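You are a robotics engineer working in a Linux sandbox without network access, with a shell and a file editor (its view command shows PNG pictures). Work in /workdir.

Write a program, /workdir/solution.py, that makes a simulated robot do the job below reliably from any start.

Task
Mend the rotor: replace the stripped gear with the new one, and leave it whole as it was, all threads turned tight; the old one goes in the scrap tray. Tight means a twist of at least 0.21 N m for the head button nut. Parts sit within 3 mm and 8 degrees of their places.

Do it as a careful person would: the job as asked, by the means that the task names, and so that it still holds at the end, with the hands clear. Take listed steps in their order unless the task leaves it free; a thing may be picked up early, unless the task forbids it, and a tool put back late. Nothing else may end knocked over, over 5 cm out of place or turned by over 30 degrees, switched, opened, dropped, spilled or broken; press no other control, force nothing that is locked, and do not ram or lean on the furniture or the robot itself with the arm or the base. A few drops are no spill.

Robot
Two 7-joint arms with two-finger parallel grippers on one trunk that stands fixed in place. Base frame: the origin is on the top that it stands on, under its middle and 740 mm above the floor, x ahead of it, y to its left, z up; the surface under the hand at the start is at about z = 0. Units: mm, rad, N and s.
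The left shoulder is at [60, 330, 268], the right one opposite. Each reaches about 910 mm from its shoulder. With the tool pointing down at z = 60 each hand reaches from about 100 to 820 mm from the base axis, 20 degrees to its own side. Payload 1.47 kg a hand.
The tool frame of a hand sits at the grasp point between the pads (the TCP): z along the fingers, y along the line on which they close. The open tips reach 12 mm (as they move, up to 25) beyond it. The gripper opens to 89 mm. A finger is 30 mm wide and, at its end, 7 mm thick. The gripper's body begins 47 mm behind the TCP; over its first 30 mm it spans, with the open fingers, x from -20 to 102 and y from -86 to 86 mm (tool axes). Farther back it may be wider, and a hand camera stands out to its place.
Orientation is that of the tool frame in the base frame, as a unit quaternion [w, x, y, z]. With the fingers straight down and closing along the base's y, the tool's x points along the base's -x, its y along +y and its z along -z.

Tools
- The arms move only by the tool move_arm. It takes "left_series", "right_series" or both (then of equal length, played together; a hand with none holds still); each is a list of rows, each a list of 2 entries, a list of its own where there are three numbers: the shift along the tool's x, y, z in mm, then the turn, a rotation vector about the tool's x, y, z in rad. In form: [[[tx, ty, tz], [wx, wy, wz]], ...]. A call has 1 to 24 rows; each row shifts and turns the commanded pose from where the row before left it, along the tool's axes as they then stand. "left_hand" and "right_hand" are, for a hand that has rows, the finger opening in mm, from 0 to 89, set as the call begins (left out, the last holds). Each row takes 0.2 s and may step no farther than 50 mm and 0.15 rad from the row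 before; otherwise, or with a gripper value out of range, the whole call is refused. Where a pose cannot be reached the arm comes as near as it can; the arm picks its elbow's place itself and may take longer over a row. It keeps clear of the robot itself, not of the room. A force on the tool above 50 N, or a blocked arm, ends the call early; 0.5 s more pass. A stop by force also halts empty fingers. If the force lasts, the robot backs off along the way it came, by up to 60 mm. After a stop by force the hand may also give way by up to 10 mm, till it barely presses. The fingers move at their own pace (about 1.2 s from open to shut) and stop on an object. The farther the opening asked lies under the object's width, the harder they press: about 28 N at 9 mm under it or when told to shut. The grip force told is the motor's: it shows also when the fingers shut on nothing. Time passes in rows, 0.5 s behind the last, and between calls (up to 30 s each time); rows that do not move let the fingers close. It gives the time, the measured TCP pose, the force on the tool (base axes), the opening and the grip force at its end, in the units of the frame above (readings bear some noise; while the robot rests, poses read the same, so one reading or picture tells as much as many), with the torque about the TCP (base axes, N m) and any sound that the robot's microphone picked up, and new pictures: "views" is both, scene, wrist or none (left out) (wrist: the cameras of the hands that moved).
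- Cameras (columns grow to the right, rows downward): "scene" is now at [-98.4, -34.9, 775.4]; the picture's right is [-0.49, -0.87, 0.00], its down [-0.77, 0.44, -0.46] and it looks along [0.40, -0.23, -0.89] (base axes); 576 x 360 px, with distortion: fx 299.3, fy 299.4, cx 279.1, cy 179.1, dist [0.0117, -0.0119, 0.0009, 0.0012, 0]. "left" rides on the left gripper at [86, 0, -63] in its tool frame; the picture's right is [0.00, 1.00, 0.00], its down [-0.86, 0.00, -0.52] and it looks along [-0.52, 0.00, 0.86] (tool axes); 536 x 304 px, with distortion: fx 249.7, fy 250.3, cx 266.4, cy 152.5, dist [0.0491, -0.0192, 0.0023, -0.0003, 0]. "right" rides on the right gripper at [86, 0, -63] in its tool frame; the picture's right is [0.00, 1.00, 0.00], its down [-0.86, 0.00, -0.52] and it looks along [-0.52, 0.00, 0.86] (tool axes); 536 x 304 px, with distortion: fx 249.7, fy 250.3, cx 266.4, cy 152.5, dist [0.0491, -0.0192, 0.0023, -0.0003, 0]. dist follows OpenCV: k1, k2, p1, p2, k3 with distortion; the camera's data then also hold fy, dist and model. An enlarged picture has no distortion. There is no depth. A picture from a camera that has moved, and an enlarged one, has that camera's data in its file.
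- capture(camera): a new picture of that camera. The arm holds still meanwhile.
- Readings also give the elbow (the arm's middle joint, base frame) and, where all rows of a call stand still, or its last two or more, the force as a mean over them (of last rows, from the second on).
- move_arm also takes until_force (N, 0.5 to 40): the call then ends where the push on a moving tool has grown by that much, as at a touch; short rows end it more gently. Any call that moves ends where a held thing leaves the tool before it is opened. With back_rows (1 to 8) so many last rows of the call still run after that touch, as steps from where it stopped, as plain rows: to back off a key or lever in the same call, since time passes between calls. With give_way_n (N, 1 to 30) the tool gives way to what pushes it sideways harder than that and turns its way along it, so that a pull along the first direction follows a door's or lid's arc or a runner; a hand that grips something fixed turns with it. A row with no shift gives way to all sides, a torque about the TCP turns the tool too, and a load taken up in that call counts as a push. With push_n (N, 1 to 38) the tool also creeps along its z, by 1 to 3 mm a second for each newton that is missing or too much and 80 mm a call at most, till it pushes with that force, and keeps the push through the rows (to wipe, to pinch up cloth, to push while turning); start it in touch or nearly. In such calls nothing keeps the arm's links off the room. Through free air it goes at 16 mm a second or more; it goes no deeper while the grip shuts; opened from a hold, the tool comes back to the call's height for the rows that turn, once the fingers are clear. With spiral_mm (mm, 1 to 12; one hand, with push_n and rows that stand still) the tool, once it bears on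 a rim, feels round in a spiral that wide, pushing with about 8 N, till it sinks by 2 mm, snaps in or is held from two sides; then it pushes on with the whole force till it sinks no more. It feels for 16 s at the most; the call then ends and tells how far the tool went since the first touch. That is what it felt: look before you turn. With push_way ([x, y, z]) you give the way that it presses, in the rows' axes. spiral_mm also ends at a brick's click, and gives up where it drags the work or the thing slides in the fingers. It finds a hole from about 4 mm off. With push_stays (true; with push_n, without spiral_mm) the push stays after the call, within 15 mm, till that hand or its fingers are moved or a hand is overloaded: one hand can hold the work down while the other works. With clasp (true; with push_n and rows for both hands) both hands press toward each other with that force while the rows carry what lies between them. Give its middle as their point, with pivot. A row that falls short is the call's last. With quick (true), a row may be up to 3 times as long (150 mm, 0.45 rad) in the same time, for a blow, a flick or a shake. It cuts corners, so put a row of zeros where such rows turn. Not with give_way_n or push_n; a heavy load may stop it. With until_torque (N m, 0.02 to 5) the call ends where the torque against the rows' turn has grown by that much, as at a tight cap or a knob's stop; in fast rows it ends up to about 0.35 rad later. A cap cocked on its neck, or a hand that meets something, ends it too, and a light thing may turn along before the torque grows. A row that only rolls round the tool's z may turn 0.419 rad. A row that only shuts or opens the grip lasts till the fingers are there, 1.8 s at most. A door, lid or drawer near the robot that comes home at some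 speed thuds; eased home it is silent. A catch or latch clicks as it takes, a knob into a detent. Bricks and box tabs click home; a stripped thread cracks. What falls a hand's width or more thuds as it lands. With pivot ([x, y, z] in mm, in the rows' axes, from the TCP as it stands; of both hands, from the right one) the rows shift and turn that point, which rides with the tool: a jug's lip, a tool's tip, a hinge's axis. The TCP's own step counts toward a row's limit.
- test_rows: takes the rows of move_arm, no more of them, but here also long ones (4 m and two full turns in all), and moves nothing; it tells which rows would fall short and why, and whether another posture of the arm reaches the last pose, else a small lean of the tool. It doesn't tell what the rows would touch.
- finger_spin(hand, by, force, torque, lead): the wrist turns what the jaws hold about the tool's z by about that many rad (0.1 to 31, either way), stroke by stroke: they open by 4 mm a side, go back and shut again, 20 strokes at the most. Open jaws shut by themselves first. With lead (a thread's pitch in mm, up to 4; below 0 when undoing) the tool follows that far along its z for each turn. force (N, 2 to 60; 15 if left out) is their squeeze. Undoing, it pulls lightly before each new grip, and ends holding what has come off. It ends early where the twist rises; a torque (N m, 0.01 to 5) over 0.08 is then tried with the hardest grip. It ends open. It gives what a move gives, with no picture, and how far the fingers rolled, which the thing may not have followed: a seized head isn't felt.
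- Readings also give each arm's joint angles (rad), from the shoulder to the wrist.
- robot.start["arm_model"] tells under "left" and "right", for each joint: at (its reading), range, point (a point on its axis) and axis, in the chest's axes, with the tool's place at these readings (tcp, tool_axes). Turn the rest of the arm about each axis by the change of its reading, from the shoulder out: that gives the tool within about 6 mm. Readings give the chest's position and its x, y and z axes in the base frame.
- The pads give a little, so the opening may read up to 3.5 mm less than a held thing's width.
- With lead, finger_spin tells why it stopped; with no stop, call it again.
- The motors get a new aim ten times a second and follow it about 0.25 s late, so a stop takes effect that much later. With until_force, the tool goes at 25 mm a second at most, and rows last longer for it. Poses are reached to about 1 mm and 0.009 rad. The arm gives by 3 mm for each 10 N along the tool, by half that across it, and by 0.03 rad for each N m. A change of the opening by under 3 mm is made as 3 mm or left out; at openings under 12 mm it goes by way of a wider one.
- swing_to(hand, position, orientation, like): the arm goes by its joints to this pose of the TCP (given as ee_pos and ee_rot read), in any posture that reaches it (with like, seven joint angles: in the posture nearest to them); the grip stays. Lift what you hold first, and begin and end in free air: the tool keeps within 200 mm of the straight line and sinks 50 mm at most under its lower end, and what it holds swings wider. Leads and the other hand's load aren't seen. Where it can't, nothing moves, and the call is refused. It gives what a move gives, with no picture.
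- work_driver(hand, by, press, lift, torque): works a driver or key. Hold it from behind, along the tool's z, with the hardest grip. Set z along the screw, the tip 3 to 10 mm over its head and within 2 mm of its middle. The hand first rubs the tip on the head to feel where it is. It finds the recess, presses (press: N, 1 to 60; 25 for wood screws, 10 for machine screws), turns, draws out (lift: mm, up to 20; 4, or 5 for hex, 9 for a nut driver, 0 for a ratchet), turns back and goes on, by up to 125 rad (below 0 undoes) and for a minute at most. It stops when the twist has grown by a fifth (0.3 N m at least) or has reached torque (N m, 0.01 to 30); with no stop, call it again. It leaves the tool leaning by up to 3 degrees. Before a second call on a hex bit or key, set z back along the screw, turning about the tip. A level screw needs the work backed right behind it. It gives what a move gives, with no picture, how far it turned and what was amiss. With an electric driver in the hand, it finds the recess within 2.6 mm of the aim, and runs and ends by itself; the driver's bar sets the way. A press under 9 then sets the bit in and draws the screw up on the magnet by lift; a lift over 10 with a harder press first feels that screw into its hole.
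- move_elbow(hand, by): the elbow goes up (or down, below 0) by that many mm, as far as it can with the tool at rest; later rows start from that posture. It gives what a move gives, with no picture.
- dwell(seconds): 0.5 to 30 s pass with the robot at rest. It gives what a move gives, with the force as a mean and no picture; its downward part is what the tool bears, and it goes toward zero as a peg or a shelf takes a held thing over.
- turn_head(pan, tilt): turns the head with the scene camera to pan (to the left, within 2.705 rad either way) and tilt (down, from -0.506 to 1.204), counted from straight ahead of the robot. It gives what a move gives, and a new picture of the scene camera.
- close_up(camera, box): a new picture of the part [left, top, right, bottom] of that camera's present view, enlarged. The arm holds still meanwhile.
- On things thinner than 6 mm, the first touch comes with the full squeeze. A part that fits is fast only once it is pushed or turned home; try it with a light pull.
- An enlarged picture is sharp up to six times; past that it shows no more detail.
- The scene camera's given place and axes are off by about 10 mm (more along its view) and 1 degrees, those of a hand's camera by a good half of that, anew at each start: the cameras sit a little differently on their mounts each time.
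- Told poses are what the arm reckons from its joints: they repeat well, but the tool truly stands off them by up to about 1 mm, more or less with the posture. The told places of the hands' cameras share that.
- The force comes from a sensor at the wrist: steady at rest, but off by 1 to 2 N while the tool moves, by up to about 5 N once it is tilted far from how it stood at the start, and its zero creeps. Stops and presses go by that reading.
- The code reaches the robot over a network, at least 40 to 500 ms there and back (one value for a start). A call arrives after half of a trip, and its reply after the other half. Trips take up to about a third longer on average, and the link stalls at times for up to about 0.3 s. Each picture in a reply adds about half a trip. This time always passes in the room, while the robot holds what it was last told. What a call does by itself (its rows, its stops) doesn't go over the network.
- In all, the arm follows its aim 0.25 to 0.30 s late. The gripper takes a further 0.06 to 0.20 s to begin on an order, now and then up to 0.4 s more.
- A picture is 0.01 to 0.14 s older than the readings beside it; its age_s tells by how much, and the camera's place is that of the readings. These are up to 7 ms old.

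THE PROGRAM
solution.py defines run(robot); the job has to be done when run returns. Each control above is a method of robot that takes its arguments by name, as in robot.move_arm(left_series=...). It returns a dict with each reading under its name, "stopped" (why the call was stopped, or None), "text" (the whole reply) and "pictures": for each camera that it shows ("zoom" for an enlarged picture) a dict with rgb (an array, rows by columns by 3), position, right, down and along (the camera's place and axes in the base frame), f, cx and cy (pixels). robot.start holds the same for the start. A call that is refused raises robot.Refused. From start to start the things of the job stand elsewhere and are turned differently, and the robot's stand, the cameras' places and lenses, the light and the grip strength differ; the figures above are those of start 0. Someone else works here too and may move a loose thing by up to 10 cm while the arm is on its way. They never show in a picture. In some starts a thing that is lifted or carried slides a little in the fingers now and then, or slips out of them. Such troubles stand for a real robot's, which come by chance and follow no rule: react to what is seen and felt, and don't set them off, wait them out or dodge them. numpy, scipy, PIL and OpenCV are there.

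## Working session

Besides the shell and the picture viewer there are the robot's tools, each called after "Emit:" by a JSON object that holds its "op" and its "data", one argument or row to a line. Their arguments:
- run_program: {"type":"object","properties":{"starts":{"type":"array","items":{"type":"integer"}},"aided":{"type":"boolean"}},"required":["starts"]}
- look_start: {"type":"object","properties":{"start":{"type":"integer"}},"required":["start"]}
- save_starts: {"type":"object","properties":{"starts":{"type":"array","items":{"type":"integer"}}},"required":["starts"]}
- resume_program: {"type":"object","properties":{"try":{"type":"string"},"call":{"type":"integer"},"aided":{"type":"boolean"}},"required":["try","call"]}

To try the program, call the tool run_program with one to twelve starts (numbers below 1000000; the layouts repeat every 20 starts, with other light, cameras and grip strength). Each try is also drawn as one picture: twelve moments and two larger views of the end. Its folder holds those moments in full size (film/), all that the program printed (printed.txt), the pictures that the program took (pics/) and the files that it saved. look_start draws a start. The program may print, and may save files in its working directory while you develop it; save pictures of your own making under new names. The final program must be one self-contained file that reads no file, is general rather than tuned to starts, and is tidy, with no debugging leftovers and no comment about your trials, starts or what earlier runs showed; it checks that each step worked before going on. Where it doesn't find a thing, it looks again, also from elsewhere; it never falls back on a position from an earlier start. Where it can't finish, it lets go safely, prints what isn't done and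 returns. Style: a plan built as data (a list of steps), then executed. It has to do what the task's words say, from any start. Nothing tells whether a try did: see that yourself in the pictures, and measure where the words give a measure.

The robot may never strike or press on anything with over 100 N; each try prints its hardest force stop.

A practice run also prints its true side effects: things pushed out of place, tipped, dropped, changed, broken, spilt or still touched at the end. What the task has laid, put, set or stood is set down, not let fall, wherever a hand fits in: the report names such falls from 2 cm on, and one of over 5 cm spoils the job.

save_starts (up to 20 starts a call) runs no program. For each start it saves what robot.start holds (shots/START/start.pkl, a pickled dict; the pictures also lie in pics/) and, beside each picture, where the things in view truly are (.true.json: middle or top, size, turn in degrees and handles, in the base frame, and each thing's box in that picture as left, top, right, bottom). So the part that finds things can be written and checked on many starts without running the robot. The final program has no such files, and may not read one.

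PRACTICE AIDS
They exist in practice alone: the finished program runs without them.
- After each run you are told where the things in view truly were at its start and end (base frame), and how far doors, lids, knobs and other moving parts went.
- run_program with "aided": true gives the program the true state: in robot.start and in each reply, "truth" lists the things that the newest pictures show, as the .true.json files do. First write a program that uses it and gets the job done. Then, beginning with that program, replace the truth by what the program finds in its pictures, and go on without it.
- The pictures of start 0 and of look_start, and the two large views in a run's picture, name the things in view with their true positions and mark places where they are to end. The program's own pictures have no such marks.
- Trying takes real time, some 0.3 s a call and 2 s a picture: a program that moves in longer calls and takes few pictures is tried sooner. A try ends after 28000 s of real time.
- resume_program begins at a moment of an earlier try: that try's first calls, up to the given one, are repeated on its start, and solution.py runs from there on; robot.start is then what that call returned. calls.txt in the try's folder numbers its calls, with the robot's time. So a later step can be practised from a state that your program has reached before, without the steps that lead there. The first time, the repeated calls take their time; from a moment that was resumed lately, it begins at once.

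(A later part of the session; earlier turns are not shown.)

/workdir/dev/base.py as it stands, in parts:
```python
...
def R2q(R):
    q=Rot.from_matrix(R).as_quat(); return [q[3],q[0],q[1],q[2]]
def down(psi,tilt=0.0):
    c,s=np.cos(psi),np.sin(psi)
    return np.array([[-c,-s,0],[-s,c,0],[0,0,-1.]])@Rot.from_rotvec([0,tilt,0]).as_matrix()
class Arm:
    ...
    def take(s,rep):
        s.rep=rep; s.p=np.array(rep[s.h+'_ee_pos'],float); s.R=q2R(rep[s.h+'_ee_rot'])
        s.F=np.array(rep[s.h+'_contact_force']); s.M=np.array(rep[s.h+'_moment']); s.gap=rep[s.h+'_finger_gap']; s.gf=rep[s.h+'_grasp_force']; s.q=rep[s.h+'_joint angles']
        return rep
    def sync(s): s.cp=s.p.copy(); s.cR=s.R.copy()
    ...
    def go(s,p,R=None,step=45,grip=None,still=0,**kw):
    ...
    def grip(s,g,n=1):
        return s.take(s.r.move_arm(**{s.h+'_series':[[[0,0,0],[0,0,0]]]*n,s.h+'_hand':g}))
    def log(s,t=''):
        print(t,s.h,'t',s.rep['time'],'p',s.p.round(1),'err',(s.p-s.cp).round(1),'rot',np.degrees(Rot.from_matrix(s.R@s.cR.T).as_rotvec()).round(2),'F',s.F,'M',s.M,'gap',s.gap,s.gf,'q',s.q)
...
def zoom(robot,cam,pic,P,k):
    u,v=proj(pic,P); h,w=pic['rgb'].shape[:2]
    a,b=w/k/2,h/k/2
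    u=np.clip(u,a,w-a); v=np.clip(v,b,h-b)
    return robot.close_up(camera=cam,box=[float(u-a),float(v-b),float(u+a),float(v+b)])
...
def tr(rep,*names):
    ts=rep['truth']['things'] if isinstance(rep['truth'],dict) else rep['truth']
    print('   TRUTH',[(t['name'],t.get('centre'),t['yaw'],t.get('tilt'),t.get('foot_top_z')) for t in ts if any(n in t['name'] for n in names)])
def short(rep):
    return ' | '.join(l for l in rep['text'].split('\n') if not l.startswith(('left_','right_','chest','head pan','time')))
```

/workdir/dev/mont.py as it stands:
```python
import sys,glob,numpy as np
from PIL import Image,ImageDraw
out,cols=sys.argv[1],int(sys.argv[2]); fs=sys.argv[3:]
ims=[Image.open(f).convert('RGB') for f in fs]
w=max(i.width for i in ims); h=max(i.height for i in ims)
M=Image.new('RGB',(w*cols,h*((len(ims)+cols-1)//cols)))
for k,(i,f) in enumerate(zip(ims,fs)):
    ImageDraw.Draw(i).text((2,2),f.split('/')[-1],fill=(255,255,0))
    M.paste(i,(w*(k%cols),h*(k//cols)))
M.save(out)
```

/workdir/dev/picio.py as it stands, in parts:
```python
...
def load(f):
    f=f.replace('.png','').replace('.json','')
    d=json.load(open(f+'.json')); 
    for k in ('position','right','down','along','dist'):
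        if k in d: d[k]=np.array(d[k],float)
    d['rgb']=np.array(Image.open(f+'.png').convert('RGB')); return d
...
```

Emit:
{"op": "run_program", "data": {
  "starts": [4],
  "aided": true
}}

```text
start 4: the program ran to its end; ended at 193 s after 19 calls; force stops 0; side effects: none; picture: runs/006_start4/film.png
truly, at the start (base frame, mm): mast stand middle [270.0, -135.0, 88.0], turned -94.0 degrees; tail drive gear middle [270.0, -135.0, 39.0], turned -94.0 degrees; new gear middle [168.0, 109.0, 20.0], turned -160.0 degrees; bearing bridge middle [282.0, -135.0, 96.0], turned -94.0 degrees; swashplate middle [282.0, -135.0, 105.0], turned -94.0 degrees; swash driver middle [270.0, -135.0, 124.0], turned -94.0 degrees; rotor hub middle [270.0, -135.0, 145.0], turned -94.0 degrees; head button nut middle [270.0, -135.0, 163.0], turned -94.0 degrees; stripped gear middle [270.0, -135.0, 54.0], turned -94.0 degrees; scrap top [320.0, -350.0, 13.0], turned -90.0 degrees; rotor leaflet middle [556.0, -68.0, 133.0], turned -88.0 degrees; grey kit board middle [290.0, -90.0, 11.0], turned -90.0 degrees; scrap tray middle [320.0, -350.0, 22.0], turned -90.0 degrees
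truly, at the end (base frame, mm): mast stand middle [270.0, -135.0, 88.0], turned -94.0 degrees; tail drive gear middle [270.0, -135.0, 39.0], turned -94.0 degrees; new gear middle [168.0, 109.0, 20.0], turned -159.0 degrees; shaft collar middle [270.0, -135.0, 72.0], turned -94.0 degrees; bearing bridge middle [282.0, -135.0, 96.0], turned -94.0 degrees; swashplate middle [282.0, -135.0, 105.0], turned -94.0 degrees; swash driver middle [270.0, -135.0, 124.0], turned -94.0 degrees; rotor hub middle [270.0, -135.0, 145.0], turned -94.0 degrees; head button nut middle [270.0, -135.0, 167.0], turned -94.0 degrees; stripped gear middle [270.0, -135.0, 54.0], turned -94.0 degrees; scrap top [320.0, -350.0, 13.0], turned -90.0 degrees; grey kit board middle [290.0, -90.0, 11.0], turned -90.0 degrees; scrap tray middle [320.0, -350.0, 22.0], turned -90.0 degrees; rotor leaflet middle [556.0, -68.0, 133.0], turned -88.0 degrees
err [-0.3  0.   0. ] rot [ 0.23 -0.12 -0.01] F [-0.8  2.6  0.6] M [ 0.05 -0.12  0.01] gap 32.0 28.4 q [0.367, -0.648, 0.36, 2.705, 0.246, 1.063, 0.606]
   TRUTH [('mast stand', [270.0, -135.0, 88.0], -94.0, 0, [9.0, 166.0]), ('rotor hub', [270.0, -135.0, 145.0], -94.0, 0, [135.0, 155.0]), ('head button nut', [270.0, -135.0, 163.0], -94.0, 0, [155.0, 171.0])]
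spin right t 44.8 p [ 269.8 -134.4  186.6] err [0. 0. 0.] rot [0. 0. 0.] F [-0.2 -0.6  0.2] M [ 0.08 -0.02  0.  ] gap 48.1 0.0 q [1.621, -0.855, -0.773, 2.669, -0.595, 1.225, -1.798]
fingers rolled: -6.283 | strokes: 3
   TRUTH [('mast stand', [270.0, -135.0, 88.0], -94.0, 0, [9.0, 166.0]), ('rotor hub', [270.0, -135.0, 145.0], -94.0, 0, [135.0, 156.0]), ('head button nut', [270.0, -135.0, 164.0], -93.0, 0, [156.0, 172.0])]
spin right t 81.0 p [ 270.  -134.6  187.4] err [0. 0. 0.] rot [0. 0. 0.] F [-0.2 -0.1  0. ] M [ 0.01 -0.02  0.  ] gap 48.1 0.0 q [1.614, -0.848, -0.768, 2.665, -0.583, 1.223, -1.806]
fingers rolled: -6.283 | strokes: 4
   TRUTH [('mast stand', [270.0, -135.0, 88.0], -94.0, 0, [9.0, 166.0]), ('rotor hub', [270.0, -135.0, 145.0], -94.0, 0, [135.0, 156.0]), ('head button nut', [270.0, -135.0, 165.0], -94.0, 0, [157.0, 173.0])]
spin right t 118.2 p [ 270.3 -134.3  188.7] err [0. 0. 0.] rot [0. 0. 0.] F [0.2 0.1 0. ] M [-0.01  0.04 -0.01] gap 48.1 0.1 q [1.667, -0.874, -0.799, 2.651, -0.616, 1.26, -1.777]
fingers rolled: -6.283 | strokes: 4
   TRUTH [('mast stand', [270.0, -135.0, 88.0], -94.0, 0, [9.0, 166.0]), ('rotor hub', [270.0, -135.0, 145.0], -94.0, 0, [135.0, 156.0]), ('head button nut', [270.0, -135.0, 165.0], -93.0, 0, [157.0, 173.0])]
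spin right t 155.3 p [ 270.9 -134.4  190.4] err [0. 0. 0.] rot [0. 0. 0.] F [-0.3  0.   0.4] M [ 0.   -0.04  0.  ] gap 48.1 0.1 q [1.635, -0.843, -0.775, 2.646, -0.583, 1.248, -1.806]
fingers rolled: -6.283 | strokes: 4
   TRUTH [('mast stand', [270.0, -135.0, 88.0], -94.0, 0, [9.0, 166.0]), ('rotor hub', [270.0, -135.0, 145.0], -94.0, 0, [135.0, 156.0]), ('head button nut', [270.0, -135.0, 166.0], -93.0, 0, [158.0, 174.0])]
spin right t 193.0 p [ 270.7 -134.4  191.6] err [0. 0. 0.] rot [0. 0. 0.] F [-0.4 -0.1  0.4] M [ 0.01 -0.06  0.  ] gap 48.1 0.0 q [1.637, -0.848, -0.773, 2.646, -0.585, 1.251, -1.799]
fingers rolled: -6.283 | strokes: 4
   TRUTH [('mast stand', [270.0, -135.0, 88.0], -94.0, 0, [9.0, 166.0]), ('rotor hub', [270.0, -135.0, 145.0], -94.0, 0, [135.0, 156.0]), ('head button nut', [270.0, -135.0, 167.0], -94.0, 0, [159.0, 175.0])]
```

```bash
cd /workdir; head -8 runs/006_start4/printed.txt | cut -c1-220; python3 dev/mont.py pics/a.png 3 $(ls runs/006_start4/pics/*zoom.png | sed -n '1,2p;7p');  python3 -c "
from PIL import Image
Image.open('pics/a.png').rotate(180).save('pics/a.png')"
cat > dev/e1.py <<'EOF'
def run(robot):
    L=Arm(robot,'left'); A=Arm(robot,'right')
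    m=np.array([270,-134.5,0])
    pic=robot.capture(camera='left')['pictures']['left']
    def see(z=160,k=6): 
        r=zoom(robot,'left',pic,[m[0],m[1],z],k); tr(r,'nut','mast','hub')
    A.log()
    A.go([m[0],m[1],189])
    for i in range(6):
        rep=A.take(robot.finger_spin(hand='right',by=-12.56,force=15,lead=-0.8)); A.sync(); A.log('spin'); print(short(rep)); see()
        if A.gap<34: break
EOF
cat > dev/fixstart.py <<'EOF'
EOF
cat dev/base.py dev/e1.py > solution.py; cat runs/006_start4/calls.txt | tail -4
```

```text
 left t 2.9 p [301.  249.8 350. ] err [ 1.  -0.2  0. ] rot [-0.05 -0.25  0.06] F [-0.1 -0.3  0.1] M [ 0.04 -0.01  0.01] gap 88.9 0.1 q [0.531, -0.773, -0.127, 2.323, -0.091, 1.583, -2.203]
sw left t 8.4 p [337.2  63.7 247.4] err [0. 0. 0.] rot [0. 0. 0.] F [-0.2 -0.5  0.3] M [ 0.08 -0.04  0.01] gap 88.9 0.0 q [0.136, -0.372, 0.225, 2.471, 0.888, 1.201, 1.178]
 right t 11.9 p [ 329.8 -299.4  329.8] err [-0.2  0.6 -0.2] rot [ 0.    0.16 -0.04] F [-0.1 -0.5  0.2] M [ 0.08 -0.01  0.  ] gap 88.9 0.0 q [-0.209, -0.733, 0.215, 2.351, 0.143, 1.515, 1.517]
 right t 14.8 p [ 269.9 -134.2  259.8] err [-0.1  0.3 -0.2] rot [ 0.11 -0.   -0.01] F [ 0.2 -0.1  0.2] M [0.02 0.03 0.  ] gap 49.9 0.1 q [0.356, -0.705, 0.311, 2.524, 0.209, 1.304, 0.611]
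 right t 15.9 p [ 269.9 -134.8  185.3] err [-0.1 -0.3  0.3] rot [ 0.    0.   -0.01] F [-0.2  0.1  0.7] M [-0.01 -0.01 -0.01] gap 49.9 0.1 q [0.365, -0.644, 0.36, 2.702, 0.244, 1.068, 0.607]
   TRUTH [('mast stand', [270.0, -135.0, 88.0], -94.0, 0, [9.0, 166.0]), ('rotor hub', [270.0, -135.0, 145.0], -94.0, 0, [135.0, 155.0]), ('head button nut', [270.0, -135.0, 163.0], -94.0, 0, [155.0, 171.0])]
grip right t 17.9 p [ 269.7 -134.5  185. ] err [-0.3  0.   0. ] rot [ 0.23 -0.12 -0.01] F [-0.8  2.6  0.6] M [ 0.05 -0.12  0.01] gap 32.0 28.4 q [0.367, -0.648, 0.36, 2.705, 0.246, 1.063, 0.606]
   TRUTH [('mast stand', [270.0, -135.0, 88.0], -94.0, 0, [9.0, 166.0]), ('rotor hub', [270.0, -135.0, 145.0], -94.0, 0, [135.0, 155.0]), ('head button nut', [270.0, -135.0, 163.0], -94.0, 0, [155.0, 171.0])]
16 155.3 s finger_spin
17 155.6 s close_up
18 193.0 s finger_spin
19 193.2 s close_up
```

View /workdir/pics/a.png

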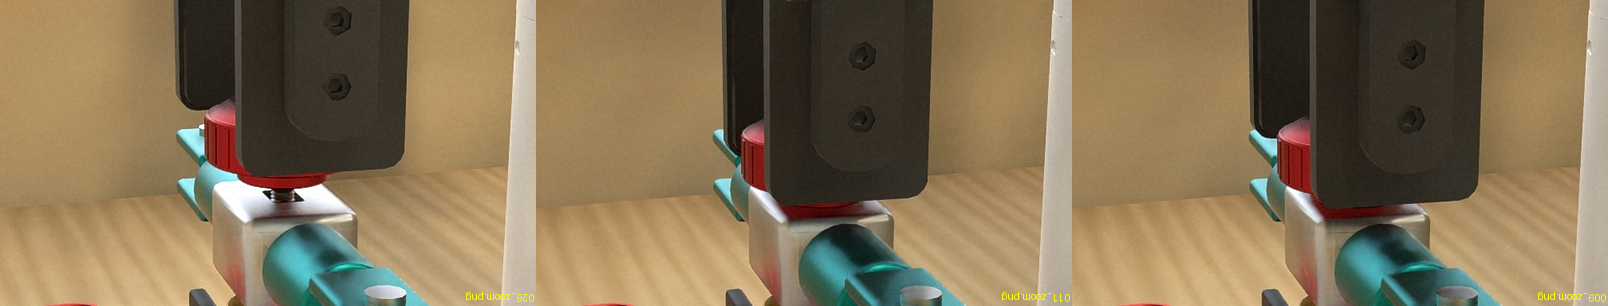

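Emit:
{"op": "resume_program", "data": {
  "try": "006_start4",
  "call": 18,
  "aided": true
}}

```text
start 4: the program ran to its end; ended at 229 s after 4 calls; force stops 0; side effects: rm button is still touched; picture: runs/007_start4/film.png
truly, at the start (base frame, mm): mast stand middle [270.0, -135.0, 88.0], turned -94.0 degrees; tail drive gear middle [270.0, -135.0, 39.0], turned -94.0 degrees; new gear middle [168.0, 109.0, 20.0], turned -160.0 degrees; bearing bridge middle [282.0, -135.0, 96.0], turned -94.0 degrees; swashplate middle [282.0, -135.0, 105.0], turned -94.0 degrees; swash driver middle [270.0, -135.0, 124.0], turned -94.0 degrees; rotor hub middle [270.0, -135.0, 145.0], turned -94.0 degrees; head button nut middle [270.0, -135.0, 163.0], turned -94.0 degrees; stripped gear middle [270.0, -135.0, 54.0], turned -94.0 degrees; scrap top [320.0, -350.0, 13.0], turned -90.0 degrees; rotor leaflet middle [556.0, -68.0, 133.0], turned -88.0 degrees; grey kit board middle [290.0, -90.0, 11.0], turned -90.0 degrees; scrap tray middle [320.0, -350.0, 22.0], turned -90.0 degrees
truly, at the end (base frame, mm): mast stand middle [270.0, -135.0, 88.0], turned -94.0 degrees; tail drive gear middle [270.0, -135.0, 39.0], turned -94.0 degrees; new gear middle [168.0, 109.0, 20.0], turned -159.0 degrees; bearing bridge middle [282.0, -136.0, 96.0], turned -94.0 degrees; swashplate middle [282.0, -135.0, 105.0], turned -94.0 degrees; swash driver middle [270.0, -135.0, 124.0], turned -94.0 degrees; rotor hub middle [270.0, -135.0, 145.0], turned -94.0 degrees; head button nut middle [271.0, -135.0, 173.0], turned -4.0 degrees; stripped gear middle [270.0, -135.0, 54.0], turned -94.0 degrees; scrap top [320.0, -350.0, 13.0], turned -90.0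 degrees; grey kit board middle [290.0, -90.0, 11.0], turned -90.0 degrees; scrap tray middle [320.0, -350.0, 22.0], turned -90.0 degrees; rotor leaflet middle [556.0, -68.0, 133.0], turned -88.0 degrees
 right t 193.0 p [ 270.4 -134.5  191.6] err [0. 0. 0.] rot [0. 0. 0.] F [-0.4 -0.1  0.4] M [ 0.01 -0.06  0.  ] gap 48.1 0.0 q [1.637, -0.848, -0.773, 2.646, -0.585, 1.251, -1.799]
spin right t 228.5 p [ 270.8 -134.4  194.6] err [0. 0. 0.] rot [0. 0. 0.] F [ 0.1 -0.1  0.3] M [0.01 0.02 0.  ] gap 32.0 27.7 q [2.089, -1.316, -0.974, 2.581, -0.929, 1.658, -3.028]
fingers rolled: -7.854 | strokes: 4 | stopped: it has come off its thread and is still held
   TRUTH [('mast stand', [270.0, -135.0, 88.0], -94.0, 0, [9.0, 166.0]), ('rotor hub', [270.0, -135.0, 145.0], -94.0, 0, [135.0, 156.0]), ('head button nut', [271.0, -135.0, 173.0], -4.0, 0, [164.0, 181.0])]
```

```bash
cd /workdir; cat >> dev/base.py <<'EOF'
TIPS=lambda g: np.interp(g,[0,21,30,44,60,89],[24.8,25.4,25.1,24,21.4,12.6])
def Rz(a): return Rot.from_rotvec([0,0,a]).as_matrix()
class Kin:
    def __init__(s,start,hand):
        m=start['arm_model'][hand]; s.at=np.array(m['at']); s.lim=np.array(m['range']); s.pt=np.array(m['point'])+start['chest position']; s.ax=np.array(m['axis']); s.ax/=np.linalg.norm(s.ax,axis=1)[:,None]
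        s.tcp=np.array(m['tcp'])+start['chest position']; s.R0=np.array(m['tool_axes']).T
    def fk(s,q):
        R=np.eye(3);t=np.zeros(3);P=[];A=[]
        for i in range(7):
            P.append(R@s.pt[i]+t);A.append(R@s.ax[i])
            r=Rot.from_rotvec(s.ax[i]*(q[i]-s.at[i])).as_matrix()
            t=t+R@(s.pt[i]-r@s.pt[i]); R=R@r
        return R@s.tcp+t,R@s.R0,np.array(P),np.array(A)
    def ik(s,p,R,q3=0.0):
        az=np.arctan2(p[1]-s.pt[0][1],p[0]-s.pt[0][0]); sg=s.ax[0][2]
        q=np.array([az*sg,-0.4,q3,2.2,0,1.3,0.])
        idx=[0,1,3,4,5,6]
        for it in range(60):
            pp,RR,P,A=s.fk(q); e=np.r_[(p-pp)/300,Rot.from_matrix(R@RR.T).as_rotvec()]
            J=np.vstack([np.cross(A,pp-P).T/300,A.T])[:,idx]
            d=np.linalg.solve(J.T@J+1e-3*np.eye(6),J.T@e); q[idx]+=d*min(1,0.4/max(abs(d).max(),1e-9))
        q[6]=(q[6]+np.pi)%(2*np.pi)-np.pi
        return q,np.linalg.norm(e)
EOF
cat > dev/e1.py <<'EOF'
def run(robot):
    st=pickle.loads(ST)
    L=Arm(robot,'left'); A=Arm(robot,'right'); K=Kin(st,'right')
    m=np.array([270,-134.7,0]); yaw=np.radians(-94)
    pic=robot.capture(camera='left')['pictures']['left']
    def see(z=160,k=4,*n): 
        r=zoom(robot,'left',pic,[m[0],m[1],z],k); tr(r,'mast',*n)
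    def swing(p,R):
        q,e=K.ik(np.array(p,float),R,0.2)
        A.take(robot.swing_to(hand='right',position=list(map(float,p)),orientation=R2q(R),like=list(q))); A.sync(); A.go(p,R); A.log('swing %s'%q.round(2))
    def pose(xy,yw,X,ztip,dpsi,tilt,w,x0=0):
        R=down(yw+dpsi,tilt); c=np.array([xy[0],xy[1],ztip])+Rz(yw)@[X,0,0]
        return c-R@[x0,0,TIPS(w)],R
    A.go(A.cp+[0,0,60]); A.log(); see(160,6)
    swing([270,-134,260],down(yaw-np.pi/2))
    def park(name,p,R,opening):
        A.go([p[0],p[1],A.cp[2]],R); A.go(p+[0,0,10]); A.log('above')
        A.go(p-[0,0,6],until_force=2); A.log('down')
        A.grip(opening); A.log('open'); A.go(A.cp+[0,0,60])
        rep=robot.capture(camera='right'); tr(rep,name); zoom(robot,'right',rep['pictures']['right'],[p[0],p[1],20],3)
        A.go([A.cp[0],A.cp[1],260])
    p,R=pose([390,30],yaw,0,9+5,-np.pi/2,0,32); park('nut',p,R,50)
    t=np.radians(32)
    for name,X,ztip,foot,dpsi,tilt,w,x0,op,xy in [('hub',0,138,135,0,0,24,0,40,[400,160]),('driver',0,119.5,117,0,0,31,0,46,[330,20]),('swashp',0,99.5,93,-np.pi/2,0,44,0,56,[250,0]),('bridge',-36,80.5,79,0,0,30,0,46,[320,150]),('collar',0,69.5,65,-np.pi/2,t,21,9,36,[190,0]),('stripped',0,56.5,43,-np.pi/2,t,26,9,40,[320,-350])]:
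        p,R=pose(m,yaw,X,ztip,dpsi,tilt,w,x0)
        swing([p[0],p[1],260],R); A.grip(op)
        A.go(p+[0,0,25],step=25); A.go(p,step=10,until_force=4); A.log('at '+name); see(ztip,4,name)
        A.grip(w-10); A.log('grip'); see(ztip,4,name)
        for i in range(int((185-foot)/20)+1):
            A.go(A.cp+[0,0,20],step=5,still=2); A.log('lift'); 
            if i==0: see(ztip+20,4,name)
        see(170,4,name)
        A.go([A.cp[0],A.cp[1],260])
        p,R=pose(xy,yaw,X,ztip-foot+(13 if name=='stripped' else 9),dpsi,tilt,w,x0)
        park(name,p,R,op)
    see(150,6); see(80,3)
EOF
python3 - <<'EOF'
import pickle
d=pickle.load(open('/workdir/shots/4/start.pkl','rb'))
open('/workdir/dev/st4.py','w').write('ST=%r\n'%pickle.dumps({k:d[k] for k in ('arm_model','chest position')}))
EOF
cat dev/base.py dev/st4.py dev/e1.py > solution.py; cat runs/007_start4/calls.txt | tail -5; python3 -c "
exec(open('solution.py').read())
st=pickle.loads(ST);K=Kin(st,'right')
print(K.fk([0.367, -0.648, 0.36, 2.705, 0.246, 1.063, 0.606])[:2]); print(down(0,0.5))
for psi in (1.57,3.14,4.7):
  for t in (0,.56): print(K.ik(np.array([270,-134,260.]),down(psi,t),0.2))
"
```

```text
18 193.0 s finger_spin
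19 193.2 s capture
20 194.3 s move_arm
21 228.5 s finger_spin
22 228.8 s close_up
(array([ 269.74088606, -134.203771  ,  185.02777291]), array([[ 0.99765673, -0.06838545,  0.00215268],
       [-0.06839003, -0.99765664,  0.00205448],
       [ 0.0020071 , -0.00219685, -0.99999573]]))
[[-0.87758256  0.         -0.47942554]
 [ 0.          1.          0.        ]
 [ 0.47942554  0.         -0.87758256]]
(array([ 0.49961737, -0.67920131,  0.2       ,  2.52492626,  0.13018422,
        1.28824032,  2.1910329 ]), np.float64(4.3794137829987135e-16))
(array([ 0.78340394, -0.26699646,  0.2       ,  2.23029504, -0.25583019,
        1.64309118,  2.57832429]), np.float64(4.825183310327677e-16))
(array([ 0.49944861, -0.6789648 ,  0.2       ,  2.52478845,  0.13014962,
        1.28814213,  0.62089098]), np.float64(1.307034525265572e-15))
(array([ 0.84967646, -1.00321635,  0.2       ,  2.83679249, -0.34743763,
        1.00322537,  1.13129841]), np.float64(1.162100047199401e-15))
(array([ 0.49967079, -0.67874326,  0.2       ,  2.5246593 ,  0.13011719,
        1.28805026, -0.9388617 ]), np.float64(8.427246036710589e-16))
(array([ 0.10860506, -0.95915384,  0.2       ,  2.77356986,  0.74840055,
        1.25661831, -1.54173983]), np.float64(7.928521746441413e-16))
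```

```bash
cd /workdir; sed -i 's/t=np.radians(32)/t=-np.radians(32)/' dev/e1.py; cat dev/base.py dev/st4.py dev/e1.py > solution.py
```

```text
(no output)
```

Emit:
{"op": "resume_program", "data": {
  "try": "007_start4",
  "call": 21,
  "aided": true
}}

```text
start 4: the program ran to its end; ended at 438 s after 162 calls; force stops 5, the hardest at 77 N; side effects: none; picture: runs/008_start4/film.png
truly, at the start (base frame, mm): mast stand middle [270.0, -135.0, 88.0], turned -94.0 degrees; tail drive gear middle [270.0, -135.0, 39.0], turned -94.0 degrees; new gear middle [168.0, 109.0, 20.0], turned -160.0 degrees; bearing bridge middle [282.0, -135.0, 96.0], turned -94.0 degrees; swashplate middle [282.0, -135.0, 105.0], turned -94.0 degrees; swash driver middle [270.0, -135.0, 124.0], turned -94.0 degrees; rotor hub middle [270.0, -135.0, 145.0], turned -94.0 degrees; head button nut middle [270.0, -135.0, 163.0], turned -94.0 degrees; stripped gear middle [270.0, -135.0, 54.0], turned -94.0 degrees; scrap top [320.0, -350.0, 13.0], turned -90.0 degrees; rotor leaflet middle [556.0, -68.0, 133.0], turned -88.0 degrees; grey kit board middle [290.0, -90.0, 11.0], turned -90.0 degrees; scrap tray middle [320.0, -350.0, 22.0], turned -90.0 degrees
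truly, at the end (base frame, mm): mast stand middle [270.0, -135.0, 88.0], turned -94.0 degrees; tail drive gear middle [270.0, -135.0, 39.0], turned -94.0 degrees; new gear middle [168.0, 109.0, 20.0], turned -159.0 degrees; shaft collar middle [191.0, 0.0, 16.0], turned -94.0 degrees; bearing bridge middle [380.0, 185.0, 26.0], turned -114.0 degrees; swashplate middle [262.0, -1.0, 21.0], turned -94.0 degrees; swash driver middle [331.0, 21.0, 32.0], turned -95.0 degrees; rotor hub middle [383.0, 49.0, 19.0], turned 178.0 degrees; head button nut middle [336.0, 7.0, 17.0], turned 10.0 degrees; stripped gear middle [320.0, -352.0, 24.0], turned -94.0 degrees; scrap top [320.0, -350.0, 13.0], turned -90.0 degrees; scrap tray middle [320.0, -350.0, 22.0], turned -90.0 degrees; rotor leaflet middle [556.0, -68.0, 133.0], turned -88.0 degrees; grey kit board middle [290.0, -90.0, 11.0], turned -90.0 degrees
.061, 0.213, 2.445, 0.323, 1.258, 0.398]
lift right t 415.0 p [ 274.4 -135.4  141. ] err [-1.3 -0.3 -1.7] rot [-0.08  0.19 -0.03] F [-0.6  2.7 -1.8] M [ 0.05 -0.06 -0.01] gap 28.1 27.6 q [0.297, -0.099, 0.209, 2.423, 0.321, 1.321, 0.408]
lift right t 416.9 p [ 274.6 -135.5  161.1] err [-1.1 -0.4 -1.6] rot [-0.04  0.3   0.08] F [-1.4  3.4 -2.1] M [ 0.15  0.03 -0.03] gap 28.1 27.6 q [0.293, -0.136, 0.204, 2.395, 0.319, 1.384, 0.419]
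lift right t 418.8 p [ 274.9 -135.6  180.8] err [-0.8 -0.5 -1.9] rot [-0.08  0.19 -0.03] F [-0.9  2.8 -1.8] M [ 0.09  0.05 -0.01] gap 28.1 28.2 q [0.291, -0.168, 0.201, 2.365, 0.318, 1.443, 0.429]
lift right t 420.8 p [ 275.3 -135.9  200.6] err [-0.4 -0.8 -2.1] rot [-0.22  0.2  -0.11] F [-0.7 -0.1 -1. ] M [ 0.01 -0.05  0.  ] gap 28.1 27.7 q [0.29, -0.194, 0.195, 2.33, 0.314, 1.504, 0.443]
lift right t 422.7 p [ 275.3 -136.2  220.3] err [-0.4 -1.1 -2.4] rot [-0.22  0.2  -0.11] F [-0.2  0.3 -1. ] M [-0.05  0.01  0.05] gap 28.1 27.6 q [0.288, -0.216, 0.192, 2.293, 0.312, 1.564, 0.454]
lift right t 424.6 p [ 275.8 -135.8  240.3] err [ 0.1 -0.7 -2.4] rot [-0.22  0.2  -0.11] F [-0.1 -0.5 -1.2] M [ 0.06  0.04 -0.03] gap 28.1 27.9 q [0.286, -0.232, 0.187, 2.25, 0.312, 1.62, 0.464]
   TRUTH [('mast stand', [270.0, -135.0, 88.0], -94.0, 0, [9.0, 166.0]), ('stripped gear', [271.0, -136.0, 212.0], -94.0, 0, [201.0, 223.0])]
above right t 430.9 p [ 324.6 -351.2   61. ] err [-1.1 -0.8 -1.7] rot [-0.22  0.2  -0.11] F [-0.1  0.3 -1.1] M [-0.05  0.03  0.05] gap 28.1 28.1 q [0.047, 0.098, -0.122, 2.466, 0.005, 1.141, -0.009]
STOP stopped in row 1 (right hand): the force on the tool changed by as much as was asked; the commanded pose now lies on the row's line, as far along as the tool got
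stop right t 432.4 p [ 324.8 -352.2   51.8] err [0. 0. 0.] rot [0. 0. 0.] F [ 0.2  0.1 -0.6] M [-0.01  0.06  0.03] gap 28.1 27.7 q [0.045, 0.126, -0.122, 2.468, 0.007, 1.114, -0.014]
down right t 432.4 p [ 324.8 -352.2   51.8] err [0. 0. 0.] rot [0. 0. 0.] F [ 0.2  0.1 -0.6] M [-0.01  0.06  0.03] gap 28.1 27.7 q [0.045, 0.126, -0.122, 2.468, 0.007, 1.114, -0.014]
open right t 433.7 p [ 325.  -352.2   51.8] err [0.2 0.  0. ] rot [0. 0. 0.] F [ 0.1  0.1 -0.1] M [-0.02  0.03  0.03] gap 40.0 0.0 q [0.045, 0.126, -0.122, 2.468, 0.007, 1.114, -0.014]
   TRUTH [('stripped gear', [320.0, -352.0, 24.0], -94.0, 0, [13.0, 35.0])]
   TRUTH [('mast stand', [270.0, -135.0, 88.0], -94.0, 0, [9.0, 166.0])]
   TRUTH [('mast stand', [270.0, -135.0, 88.0], -94.0, 0, [9.0, 166.0])]
```

```bash
cd /workdir; sed 's/ q \[.*//; s/right t//; s/(.mast stand., \[270.0, -135.0, 88.0\], -94.0, 0, \[9.0, 166.0\]),//' runs/008_start4/printed.txt | grep -v '^lift\|^stop\|^above' | cut -c1-200 | head -90
```

```text
  230.1 p [ 270.5 -134.2  255.3] err [-0.4  0.2  0.7] rot [0. 0. 0.] F [ 0.  -0.4  0. ] M [ 0.06  0.   -0.01] gap 32.0 27.8
   TRUTH [('mast stand', [270.0, -135.0, 88.0], -94.0, 0, [9.0, 166.0])]
swing [ 0.5  -0.68  0.2   2.52  0.13  1.29  0.69]  236.3 p [ 269.8 -133.1  259.9] err [-0.2  0.9 -0.1] rot [-0.11  0.   -0.36] F [-0.2 -0.1  0.1] M [ 0.02 -0.02  0.  ] gap 32.0 27.5
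STOP stopped in row 3 (left hand): the force on the tool passed its limit at 57 N (the readings are from after the stop) (hand on the other arm); the commanded pose is now the measured one
STOP stopped in row 1 (right hand): the force on the tool changed by as much as was asked (hand on the other arm); the commanded pose now lies on the row's line, as far along as the tool got
down  240.4 p [396.5  26.5 219.6] err [0. 0. 0.] rot [0. 0. 0.] F [ 0.8 -2.6  0. ] M [ 0.12  0.   -0.05] gap 32.0 27.9
open  241.7 p [394.8  24.2 218.9] err [-1.7 -2.3 -0.7] rot [-0.12  0.    0.11] F [-2.  -7.2  0.2] M [ 0.13 -0.05  0.09] gap 48.9 0.1
   TRUTH [('head button nut', [395.0, 25.0, 17.0], 85.0, 0, [9.0, 25.0])]
swing [ 0.5  -0.68  0.2   2.53  0.13  1.29 -0.88]  248.2 p [ 269.9 -135.4  260.6] err [-0.1 -0.7  0.6] rot [0.08 0.08 0.03] F [ 0.1 -0.4  0. ] M [0.06 0.03 0.  ] gap 49.9 0.1
at hub  252.4 p [ 269.7 -134.9  163.5] err [-0.3 -0.2  0.2] rot [-0.08 -0.08 -0.13] F [ 0.  -0.9  0.7] M [0.13 0.   0.  ] gap 40.0 0.1
   TRUTH [ ('rotor hub', [270.0, -135.0, 145.0], -94.0, 0, [135.0, 156.0])]
grip  254.3 p [ 269.8 -135.   163.6] err [-0.2 -0.3  0.3] rot [-0.17 -0.16 -0.13] F [ 0.  -0.8  0.7] M [ 0.12 -0.03  0.  ] gap 23.9 27.4
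   TRUTH [ ('rotor hub', [270.0, -135.0, 145.0], -94.0, 0, [135.0, 156.0])]
   TRUTH [ ('rotor hub', [270.0, -135.0, 165.0], -94.0, 0, [155.0, 176.0])]
   TRUTH [ ('rotor hub', [270.0, -135.0, 205.0], -94.0, 0, [195.0, 215.0])]
STOP stopped in row 7 (left hand): the force on the tool passed its limit at 77 N (the readings are from after the stop) (hand on the other arm); the commanded pose is now the measured one
STOP stopped in row 4 (right hand): the force on the tool passed its limit at 56 N (the readings are from after the stop); the commanded pose is now the measured one
STOP stopped in row 1 (right hand): the force on the tool changed by as much as was asked (hand on the other arm); the commanded pose now lies on the row's line, as far along as the tool got
down  267.2 p [375.8  72.9 192.3] err [0. 0. 0.] rot [0. 0. 0.] F [-0.3 -1.  -0.6] M [ 0.13 -0.03  0.03] gap 23.9 27.1
open  268.6 p [375.8  72.8 192.4] err [ 0.  -0.1  0.1] rot [-0.   -0.16 -0.02] F [-0.2 -0.8  0. ] M [ 0.11 -0.02  0.01] gap 39.5 0.1
   TRUTH [('rotor hub', [383.0, 49.0, 19.0], 180.0, 0, [9.0, 30.0])]
swing [ 0.5  -0.68  0.2   2.53  0.13  1.29 -0.88]  274.2 p [ 271.  -134.7  260.4] err [1.  0.  0.4] rot [-0.16  0.01 -0.13] F [ 0.2 -0.9  0.3] M [ 0.12  0.03 -0.01] gap 39.5 0.0
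at driver  278.6 p [ 270.5 -135.5  144.4] err [ 0.5 -0.8 -0.1] rot [-0.4   0.1   0.03] F [ 0.  -0.4  0.5] M [0.05 0.01 0.  ] gap 45.5 0.1
   TRUTH [ ('swash driver', [270.0, -135.0, 124.0], -94.0, 0, [117.0, 131.0])]
grip  280.5 p [ 270.5 -135.5  144.8] err [ 0.5 -0.8  0.3] rot [-0.24  0.09  0.03] F [-0.7 -0.2  0.7] M [0.07 0.01 0.  ] gap 30.7 25.2
   TRUTH [ ('swash driver', [270.0, -135.0, 124.0], -94.0, 0, [117.0, 131.0])]
   TRUTH [ ('swash driver', [270.0, -135.0, 144.0], -94.0, 0, [137.0, 151.0])]
   TRUTH [ ('swash driver', [270.0, -134.0, 204.0], -94.0, 0, [197.0, 211.0])]
STOP stopped in row 1 (right hand): the force on the tool changed by as much as was asked; the commanded pose now lies on the row's line, as far along as the tool got
down  294.4 p [330.7  20.8  51.8] err [0. 0. 0.] rot [0. 0. 0.] F [-0.4  0.3  1.3] M [ 0.02 -0.05  0.  ] gap 30.7 25.6
open  295.7 p [330.5  19.4  51.9] err [-0.2 -1.4  0.1] rot [0. 0. 0.] F [-0.5 -0.5  0.5] M [ 0.07 -0.07  0.  ] gap 46.0 0.1
   TRUTH [('swash driver', [331.0, 21.0, 32.0], -95.0, 4, [23.0, 41.0])]
swing [ 0.5  -0.68  0.2   2.53  0.13  1.29  0.69]  302.3 p [ 270.7 -134.8  260.3] err [ 0.7 -0.1  0.3] rot [-0.11  0.12 -0.01] F [-0.3 -0.3  0.1] M [ 0.04 -0.04  0.  ] gap 46.0 0.1
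at swashp  307.1 p [ 270.7 -134.   123.7] err [0.7 0.7 0.2] rot [ 0.1  -0.35  0.1 ] F [ 0.1 -0.6  0.3] M [0.08 0.02 0.01] gap 55.9 0.1
   TRUTH [ ('swashplate', [282.0, -135.0, 105.0], -94.0, 0, [93.0, 117.0])]
grip  309.0 p [ 270.7 -134.4  123.7] err [0.7 0.3 0.2] rot [ 0.11 -0.23  0.1 ] F [-0.2 -2.   0.1] M [ 0.07 -0.01  0.01] gap 43.9 26.0
   TRUTH [ ('swashplate', [282.0, -135.0, 105.0], -94.0, 0, [93.0, 117.0])]
   TRUTH [ ('swashplate', [282.0, -135.0, 125.0], -94.0, 0, [113.0, 137.0])]
   TRUTH [ ('swashplate', [282.0, -135.0, 205.0], -94.0, 0, [193.0, 217.0])]
STOP stopped in row 1 (right hand): the force on the tool changed by as much as was asked; the commanded pose now lies on the row's line, as far along as the tool got
down  325.5 p [250.3   0.3  39.6] err [0. 0. 0.] rot [0. 0. 0.] F [-0.4 -0.6  0.3] M [0.05 0.   0.01] gap 43.9 26.4
open  326.9 p [250.3   0.3  39.5] err [ 0.   0.  -0.1] rot [0.   0.11 0.  ] F [ 0.  -0.6 -0.1] M [0.09 0.   0.  ] gap 55.9 0.1
   TRUTH [('swashplate', [262.0, 0.0, 21.0], -94.0, 0, [9.0, 33.0])]
swing [ 0.59 -0.57  0.2   2.46  0.11  1.25 -0.78]  334.0 p [272.1 -99.4 259.7] err [-0.4 -0.6 -0.3] rot [ 0.16 -0.01  0.11] F [-0.1 -0.9 -0.1] M [ 0.12 -0.01  0.01] gap 55.9 0.2
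at bridge  339.1 p [273.1 -99.7 105.7] err [ 0.6 -0.9  0.1] rot [ 0.01  0.16 -0.46] F [-0.1 -0.4  0.2] M [ 0.05 -0.01  0.01] gap 46.0 0.0
   TRUTH [ ('bearing bridge', [282.0, -136.0, 96.0], -94.0, 0, [79.0, 113.0])]
grip  341.0 p [272.8 -99.5 106.1] err [ 0.3 -0.7  0.5] rot [ 0.08  0.08 -0.3 ] F [-1.6  0.1  0.8] M [0.02 0.04 0.06] gap 29.9 25.6
   TRUTH [ ('bearing bridge', [282.0, -136.0, 96.0], -94.0, 0, [79.0, 113.0])]
   TRUTH [ ('bearing bridge', [282.0, -136.0, 116.0], -94.0, 0, [99.0, 133.0])]
   TRUTH [ ('bearing bridge', [282.0, -136.0, 216.0], -94.0, 0, [199.0, 234.0])]
STOP stopped in row 7 (right hand): the force on the tool passed its limit at 65 N (the readings are from after the stop); the commanded pose is now the measured one
STOP stopped in row 4 (left hand): the force on the tool passed its limit at 73 N (the readings are from after the stop) (hand on the other arm); the commanded pose is now the measured one
STOP stopped in row 1 (right hand): the force on the tool changed by as much as was asked (hand on the other arm); the commanded pose now lies on the row's line, as far along as the tool got
down  358.9 p [327.5 136.2 197.5] err [0. 0. 0.] rot [0. 0. 0.] F [ 0.  -0.5 -1. ] M [0.08 0.05 0.02] gap 29.9 26.7
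open  360.3 p [329.3 137.1 198.4] err [1.8 0.9 0.9] rot [-0.01 -0.    0.09] F [-0.4 -0.4  0.6] M [ 0.1  -0.05  0.02] gap 45.5 0.1
   TRUTH [('bearing bridge', [380.0, 185.0, 26.0], -114.0, 0, [9.0, 43.0])]
swing [ 0.27 -0.25  0.2   2.21  0.32  1.67  0.47]  365.7 p [ 276.  -134.   260.2] err [0.2 1.1 0.2] rot [ 0.03  0.05 -0.06] F [ 0.  -0.4 -0.1] M [ 0.05  0.03 -0.02] gap 45.5 0.1
at collar  370.5 p [ 275.3 -134.8   95.1] err [-0.5  0.3 -0.7] rot [ 0.03  0.08 -0.06] F [-0.1 -0.3 -0.1] M [ 0.03  0.   -0.01] gap 35.6 0.1
   TRUTH [ ('shaft collar', [270.0, -135.0, 72.0], -94.0, 0, [65.0, 78.0])]
grip  372.4 p [ 275.5 -134.7   95.3] err [-0.3  0.4 -0.5] rot [ 0.03 -0.06 -0.06] F [-0.3 -0.1  0. ] M [ 0.02 -0.02  0.  ] gap 20.8 25.8
   TRUTH [ ('shaft collar', [270.0, -134.0, 72.0], -94.0, 0, [65.0, 78.0])]
   TRUTH [ ('shaft collar', [270.0, -135.0, 91.0], -94.0, 0, [84.0, 98.0])]
   TRUTH [ ('shaft collar', [271.0, -135.0, 210.0], -94.0, 0, [203.0, 217.0])]
STOP stopped in row 1 (right hand): the force on the tool changed by as much as was asked; the commanded pose now lies on the row's line, as far along as the tool got
down  392.8 p [196.6  -0.4  39.5] err [0. 0. 0.] rot [0. 0. 0.] F [ 0.  -0.5  0. ] M [0.02 0.03 0.  ] gap 20.8 26.4
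open  394.1 p [196.5  -0.4  39.5] err [-0.1  0.   0. ] rot [0. 0. 0.] F [-0.1 -0.3 -0.4] M [0.03 0.03 0.  ] gap 35.9 0.0
   TRUTH [('shaft collar', [191.0, 0.0, 16.0], -94.0, 0, [9.0, 23.0])]
swing [ 0.27 -0.25  0.2   2.21  0.32  1.67  0.47]  401.1 p [ 275.6 -136.5  259.8] err [-0.1 -1.4 -0.2] rot [-0.29  0.42  0.03] F [-0.4 -0.2 -0.4] M [0.01 0.   0.01] gap 35.9 0.1
at stripped  406.5 p [ 274.1 -136.2   81.6] err [-1.6 -1.1 -1.1] rot [-0.18  0.31  0.  ] F [-0.2 -0.2 -0.1] M [ 0.02 -0.01  0.  ] gap 40.0 0.1
   TRUTH [ ('stripped gear', [270.0, -135.0, 54.0], -94.0, 0, [43.0, 65.0])]
grip  408.4 p [ 274.4 -135.5   81.8] err [-1.3 -0.4 -0.9] rot [-0.08  0.19 -0.03] F [-0.1  2.8 -0.2] M [ 0.05 -0.02  0.  ] gap 28.1 28.0
   TRUTH [ ('stripped gear', [270.0, -135.0, 54.0], -94.0, 0, [43.0, 65.0])]
   TRUTH [ ('stripped gear', [270.0, -135.0, 74.0], -94.0, 0, [62.0, 85.0])]
   TRUTH [ ('stripped gear', [271.0, -136.0, 212.0], -94.0, 0, [201.0, 223.0])]
STOP stopped in row 1 (right hand): the force on the tool changed by as much as was asked; the commanded pose now lies on the row's line, as far along as the tool got
down  432.4 p [ 324.8 -352.2   51.8] err [0. 0. 0.] rot [0. 0. 0.] F [ 0.2  0.1 -0.6] M [-0.01  0.06  0.03] gap 28.1 27.7
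open  433.7 p [ 325.  -352.2   51.8] err [0.2 0.  0. ] rot [0. 0. 0.] F [ 0.1  0.1 -0.1] M [-0.02  0.03  0.03] gap 40.0 0.0
   TRUTH [('stripped gear', [320.0, -352.0, 24.0], -94.0, 0, [13.0, 35.0])]
   TRUTH [('mast stand', [270.0, -135.0, 88.0], -94.0, 0, [9.0, 166.0])]
   TRUTH [('mast stand', [270.0, -135.0, 88.0], -94.0, 0, [9.0, 166.0])]
```

View /workdir/runs/008_start4/film.png

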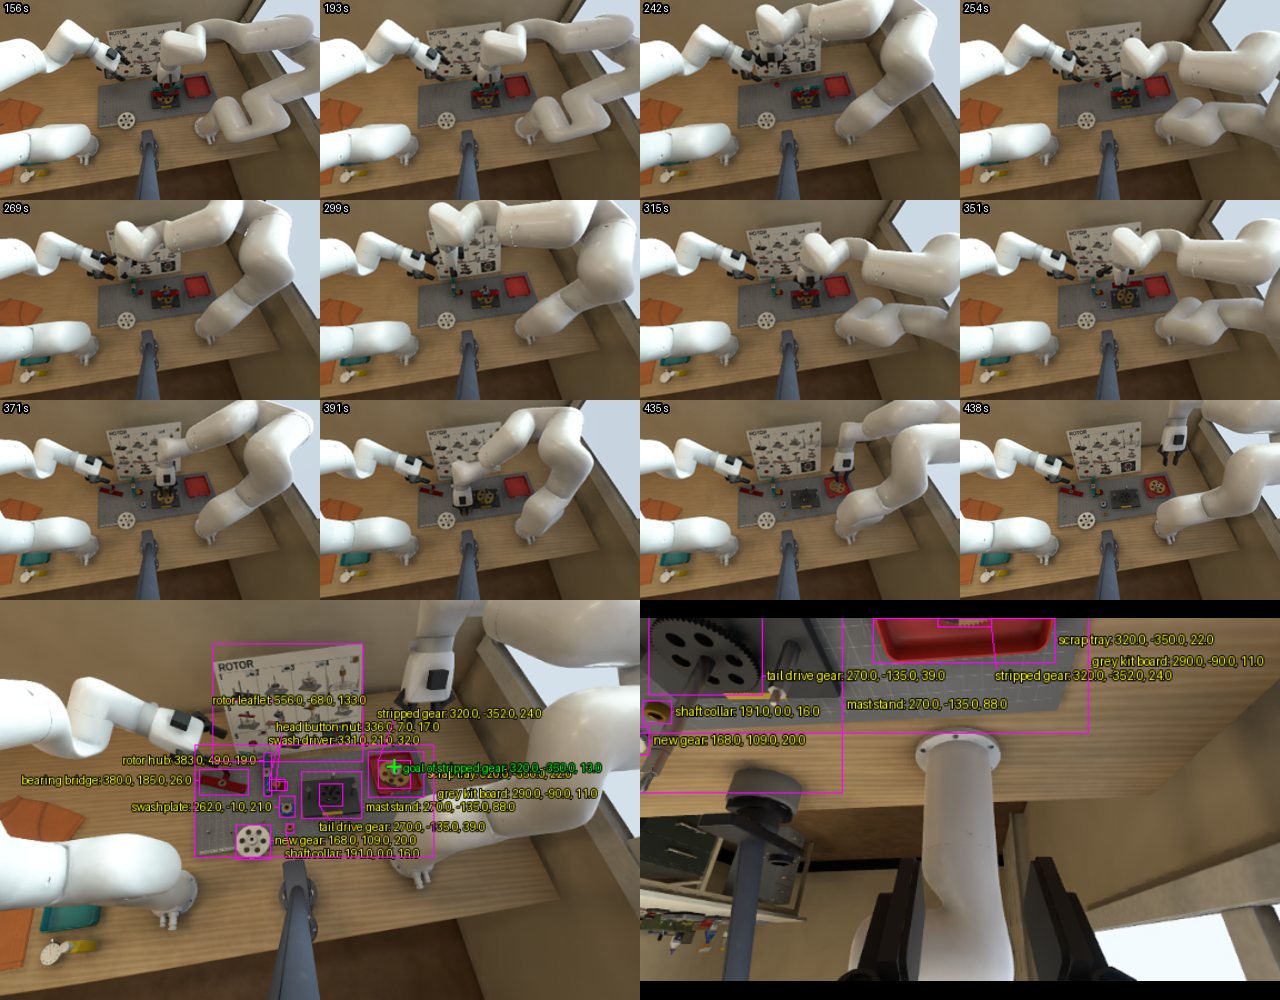

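```bash
cd /workdir; Z=($(ls runs/008_start4/pics/*zoom.png)); echo ${#Z[@]}; python3 - <<'EOF'
import glob,json,subprocess
Z=sorted(glob.glob('/workdir/runs/008_start4/pics/*zoom.png'))
l=[z for z in Z if json.load(open(z[:-3]+'json'))['f']>900]; r=[z for z in Z if z not in l]
print(len(l),len(r))
subprocess.run(['python3','dev/mont.py','pics/a.png','3',l[0],l[2],l[6],l[10],l[14],l[16],l[18],l[20],l[21],l[22],l[24],l[25]])
subprocess.run(['python3','dev/mont.py','pics/b.png','3']+r)
from PIL import Image
Image.open('pics/a.png').rotate(180).save('pics/a.png')
EOF
```

```text
34
26 8
```

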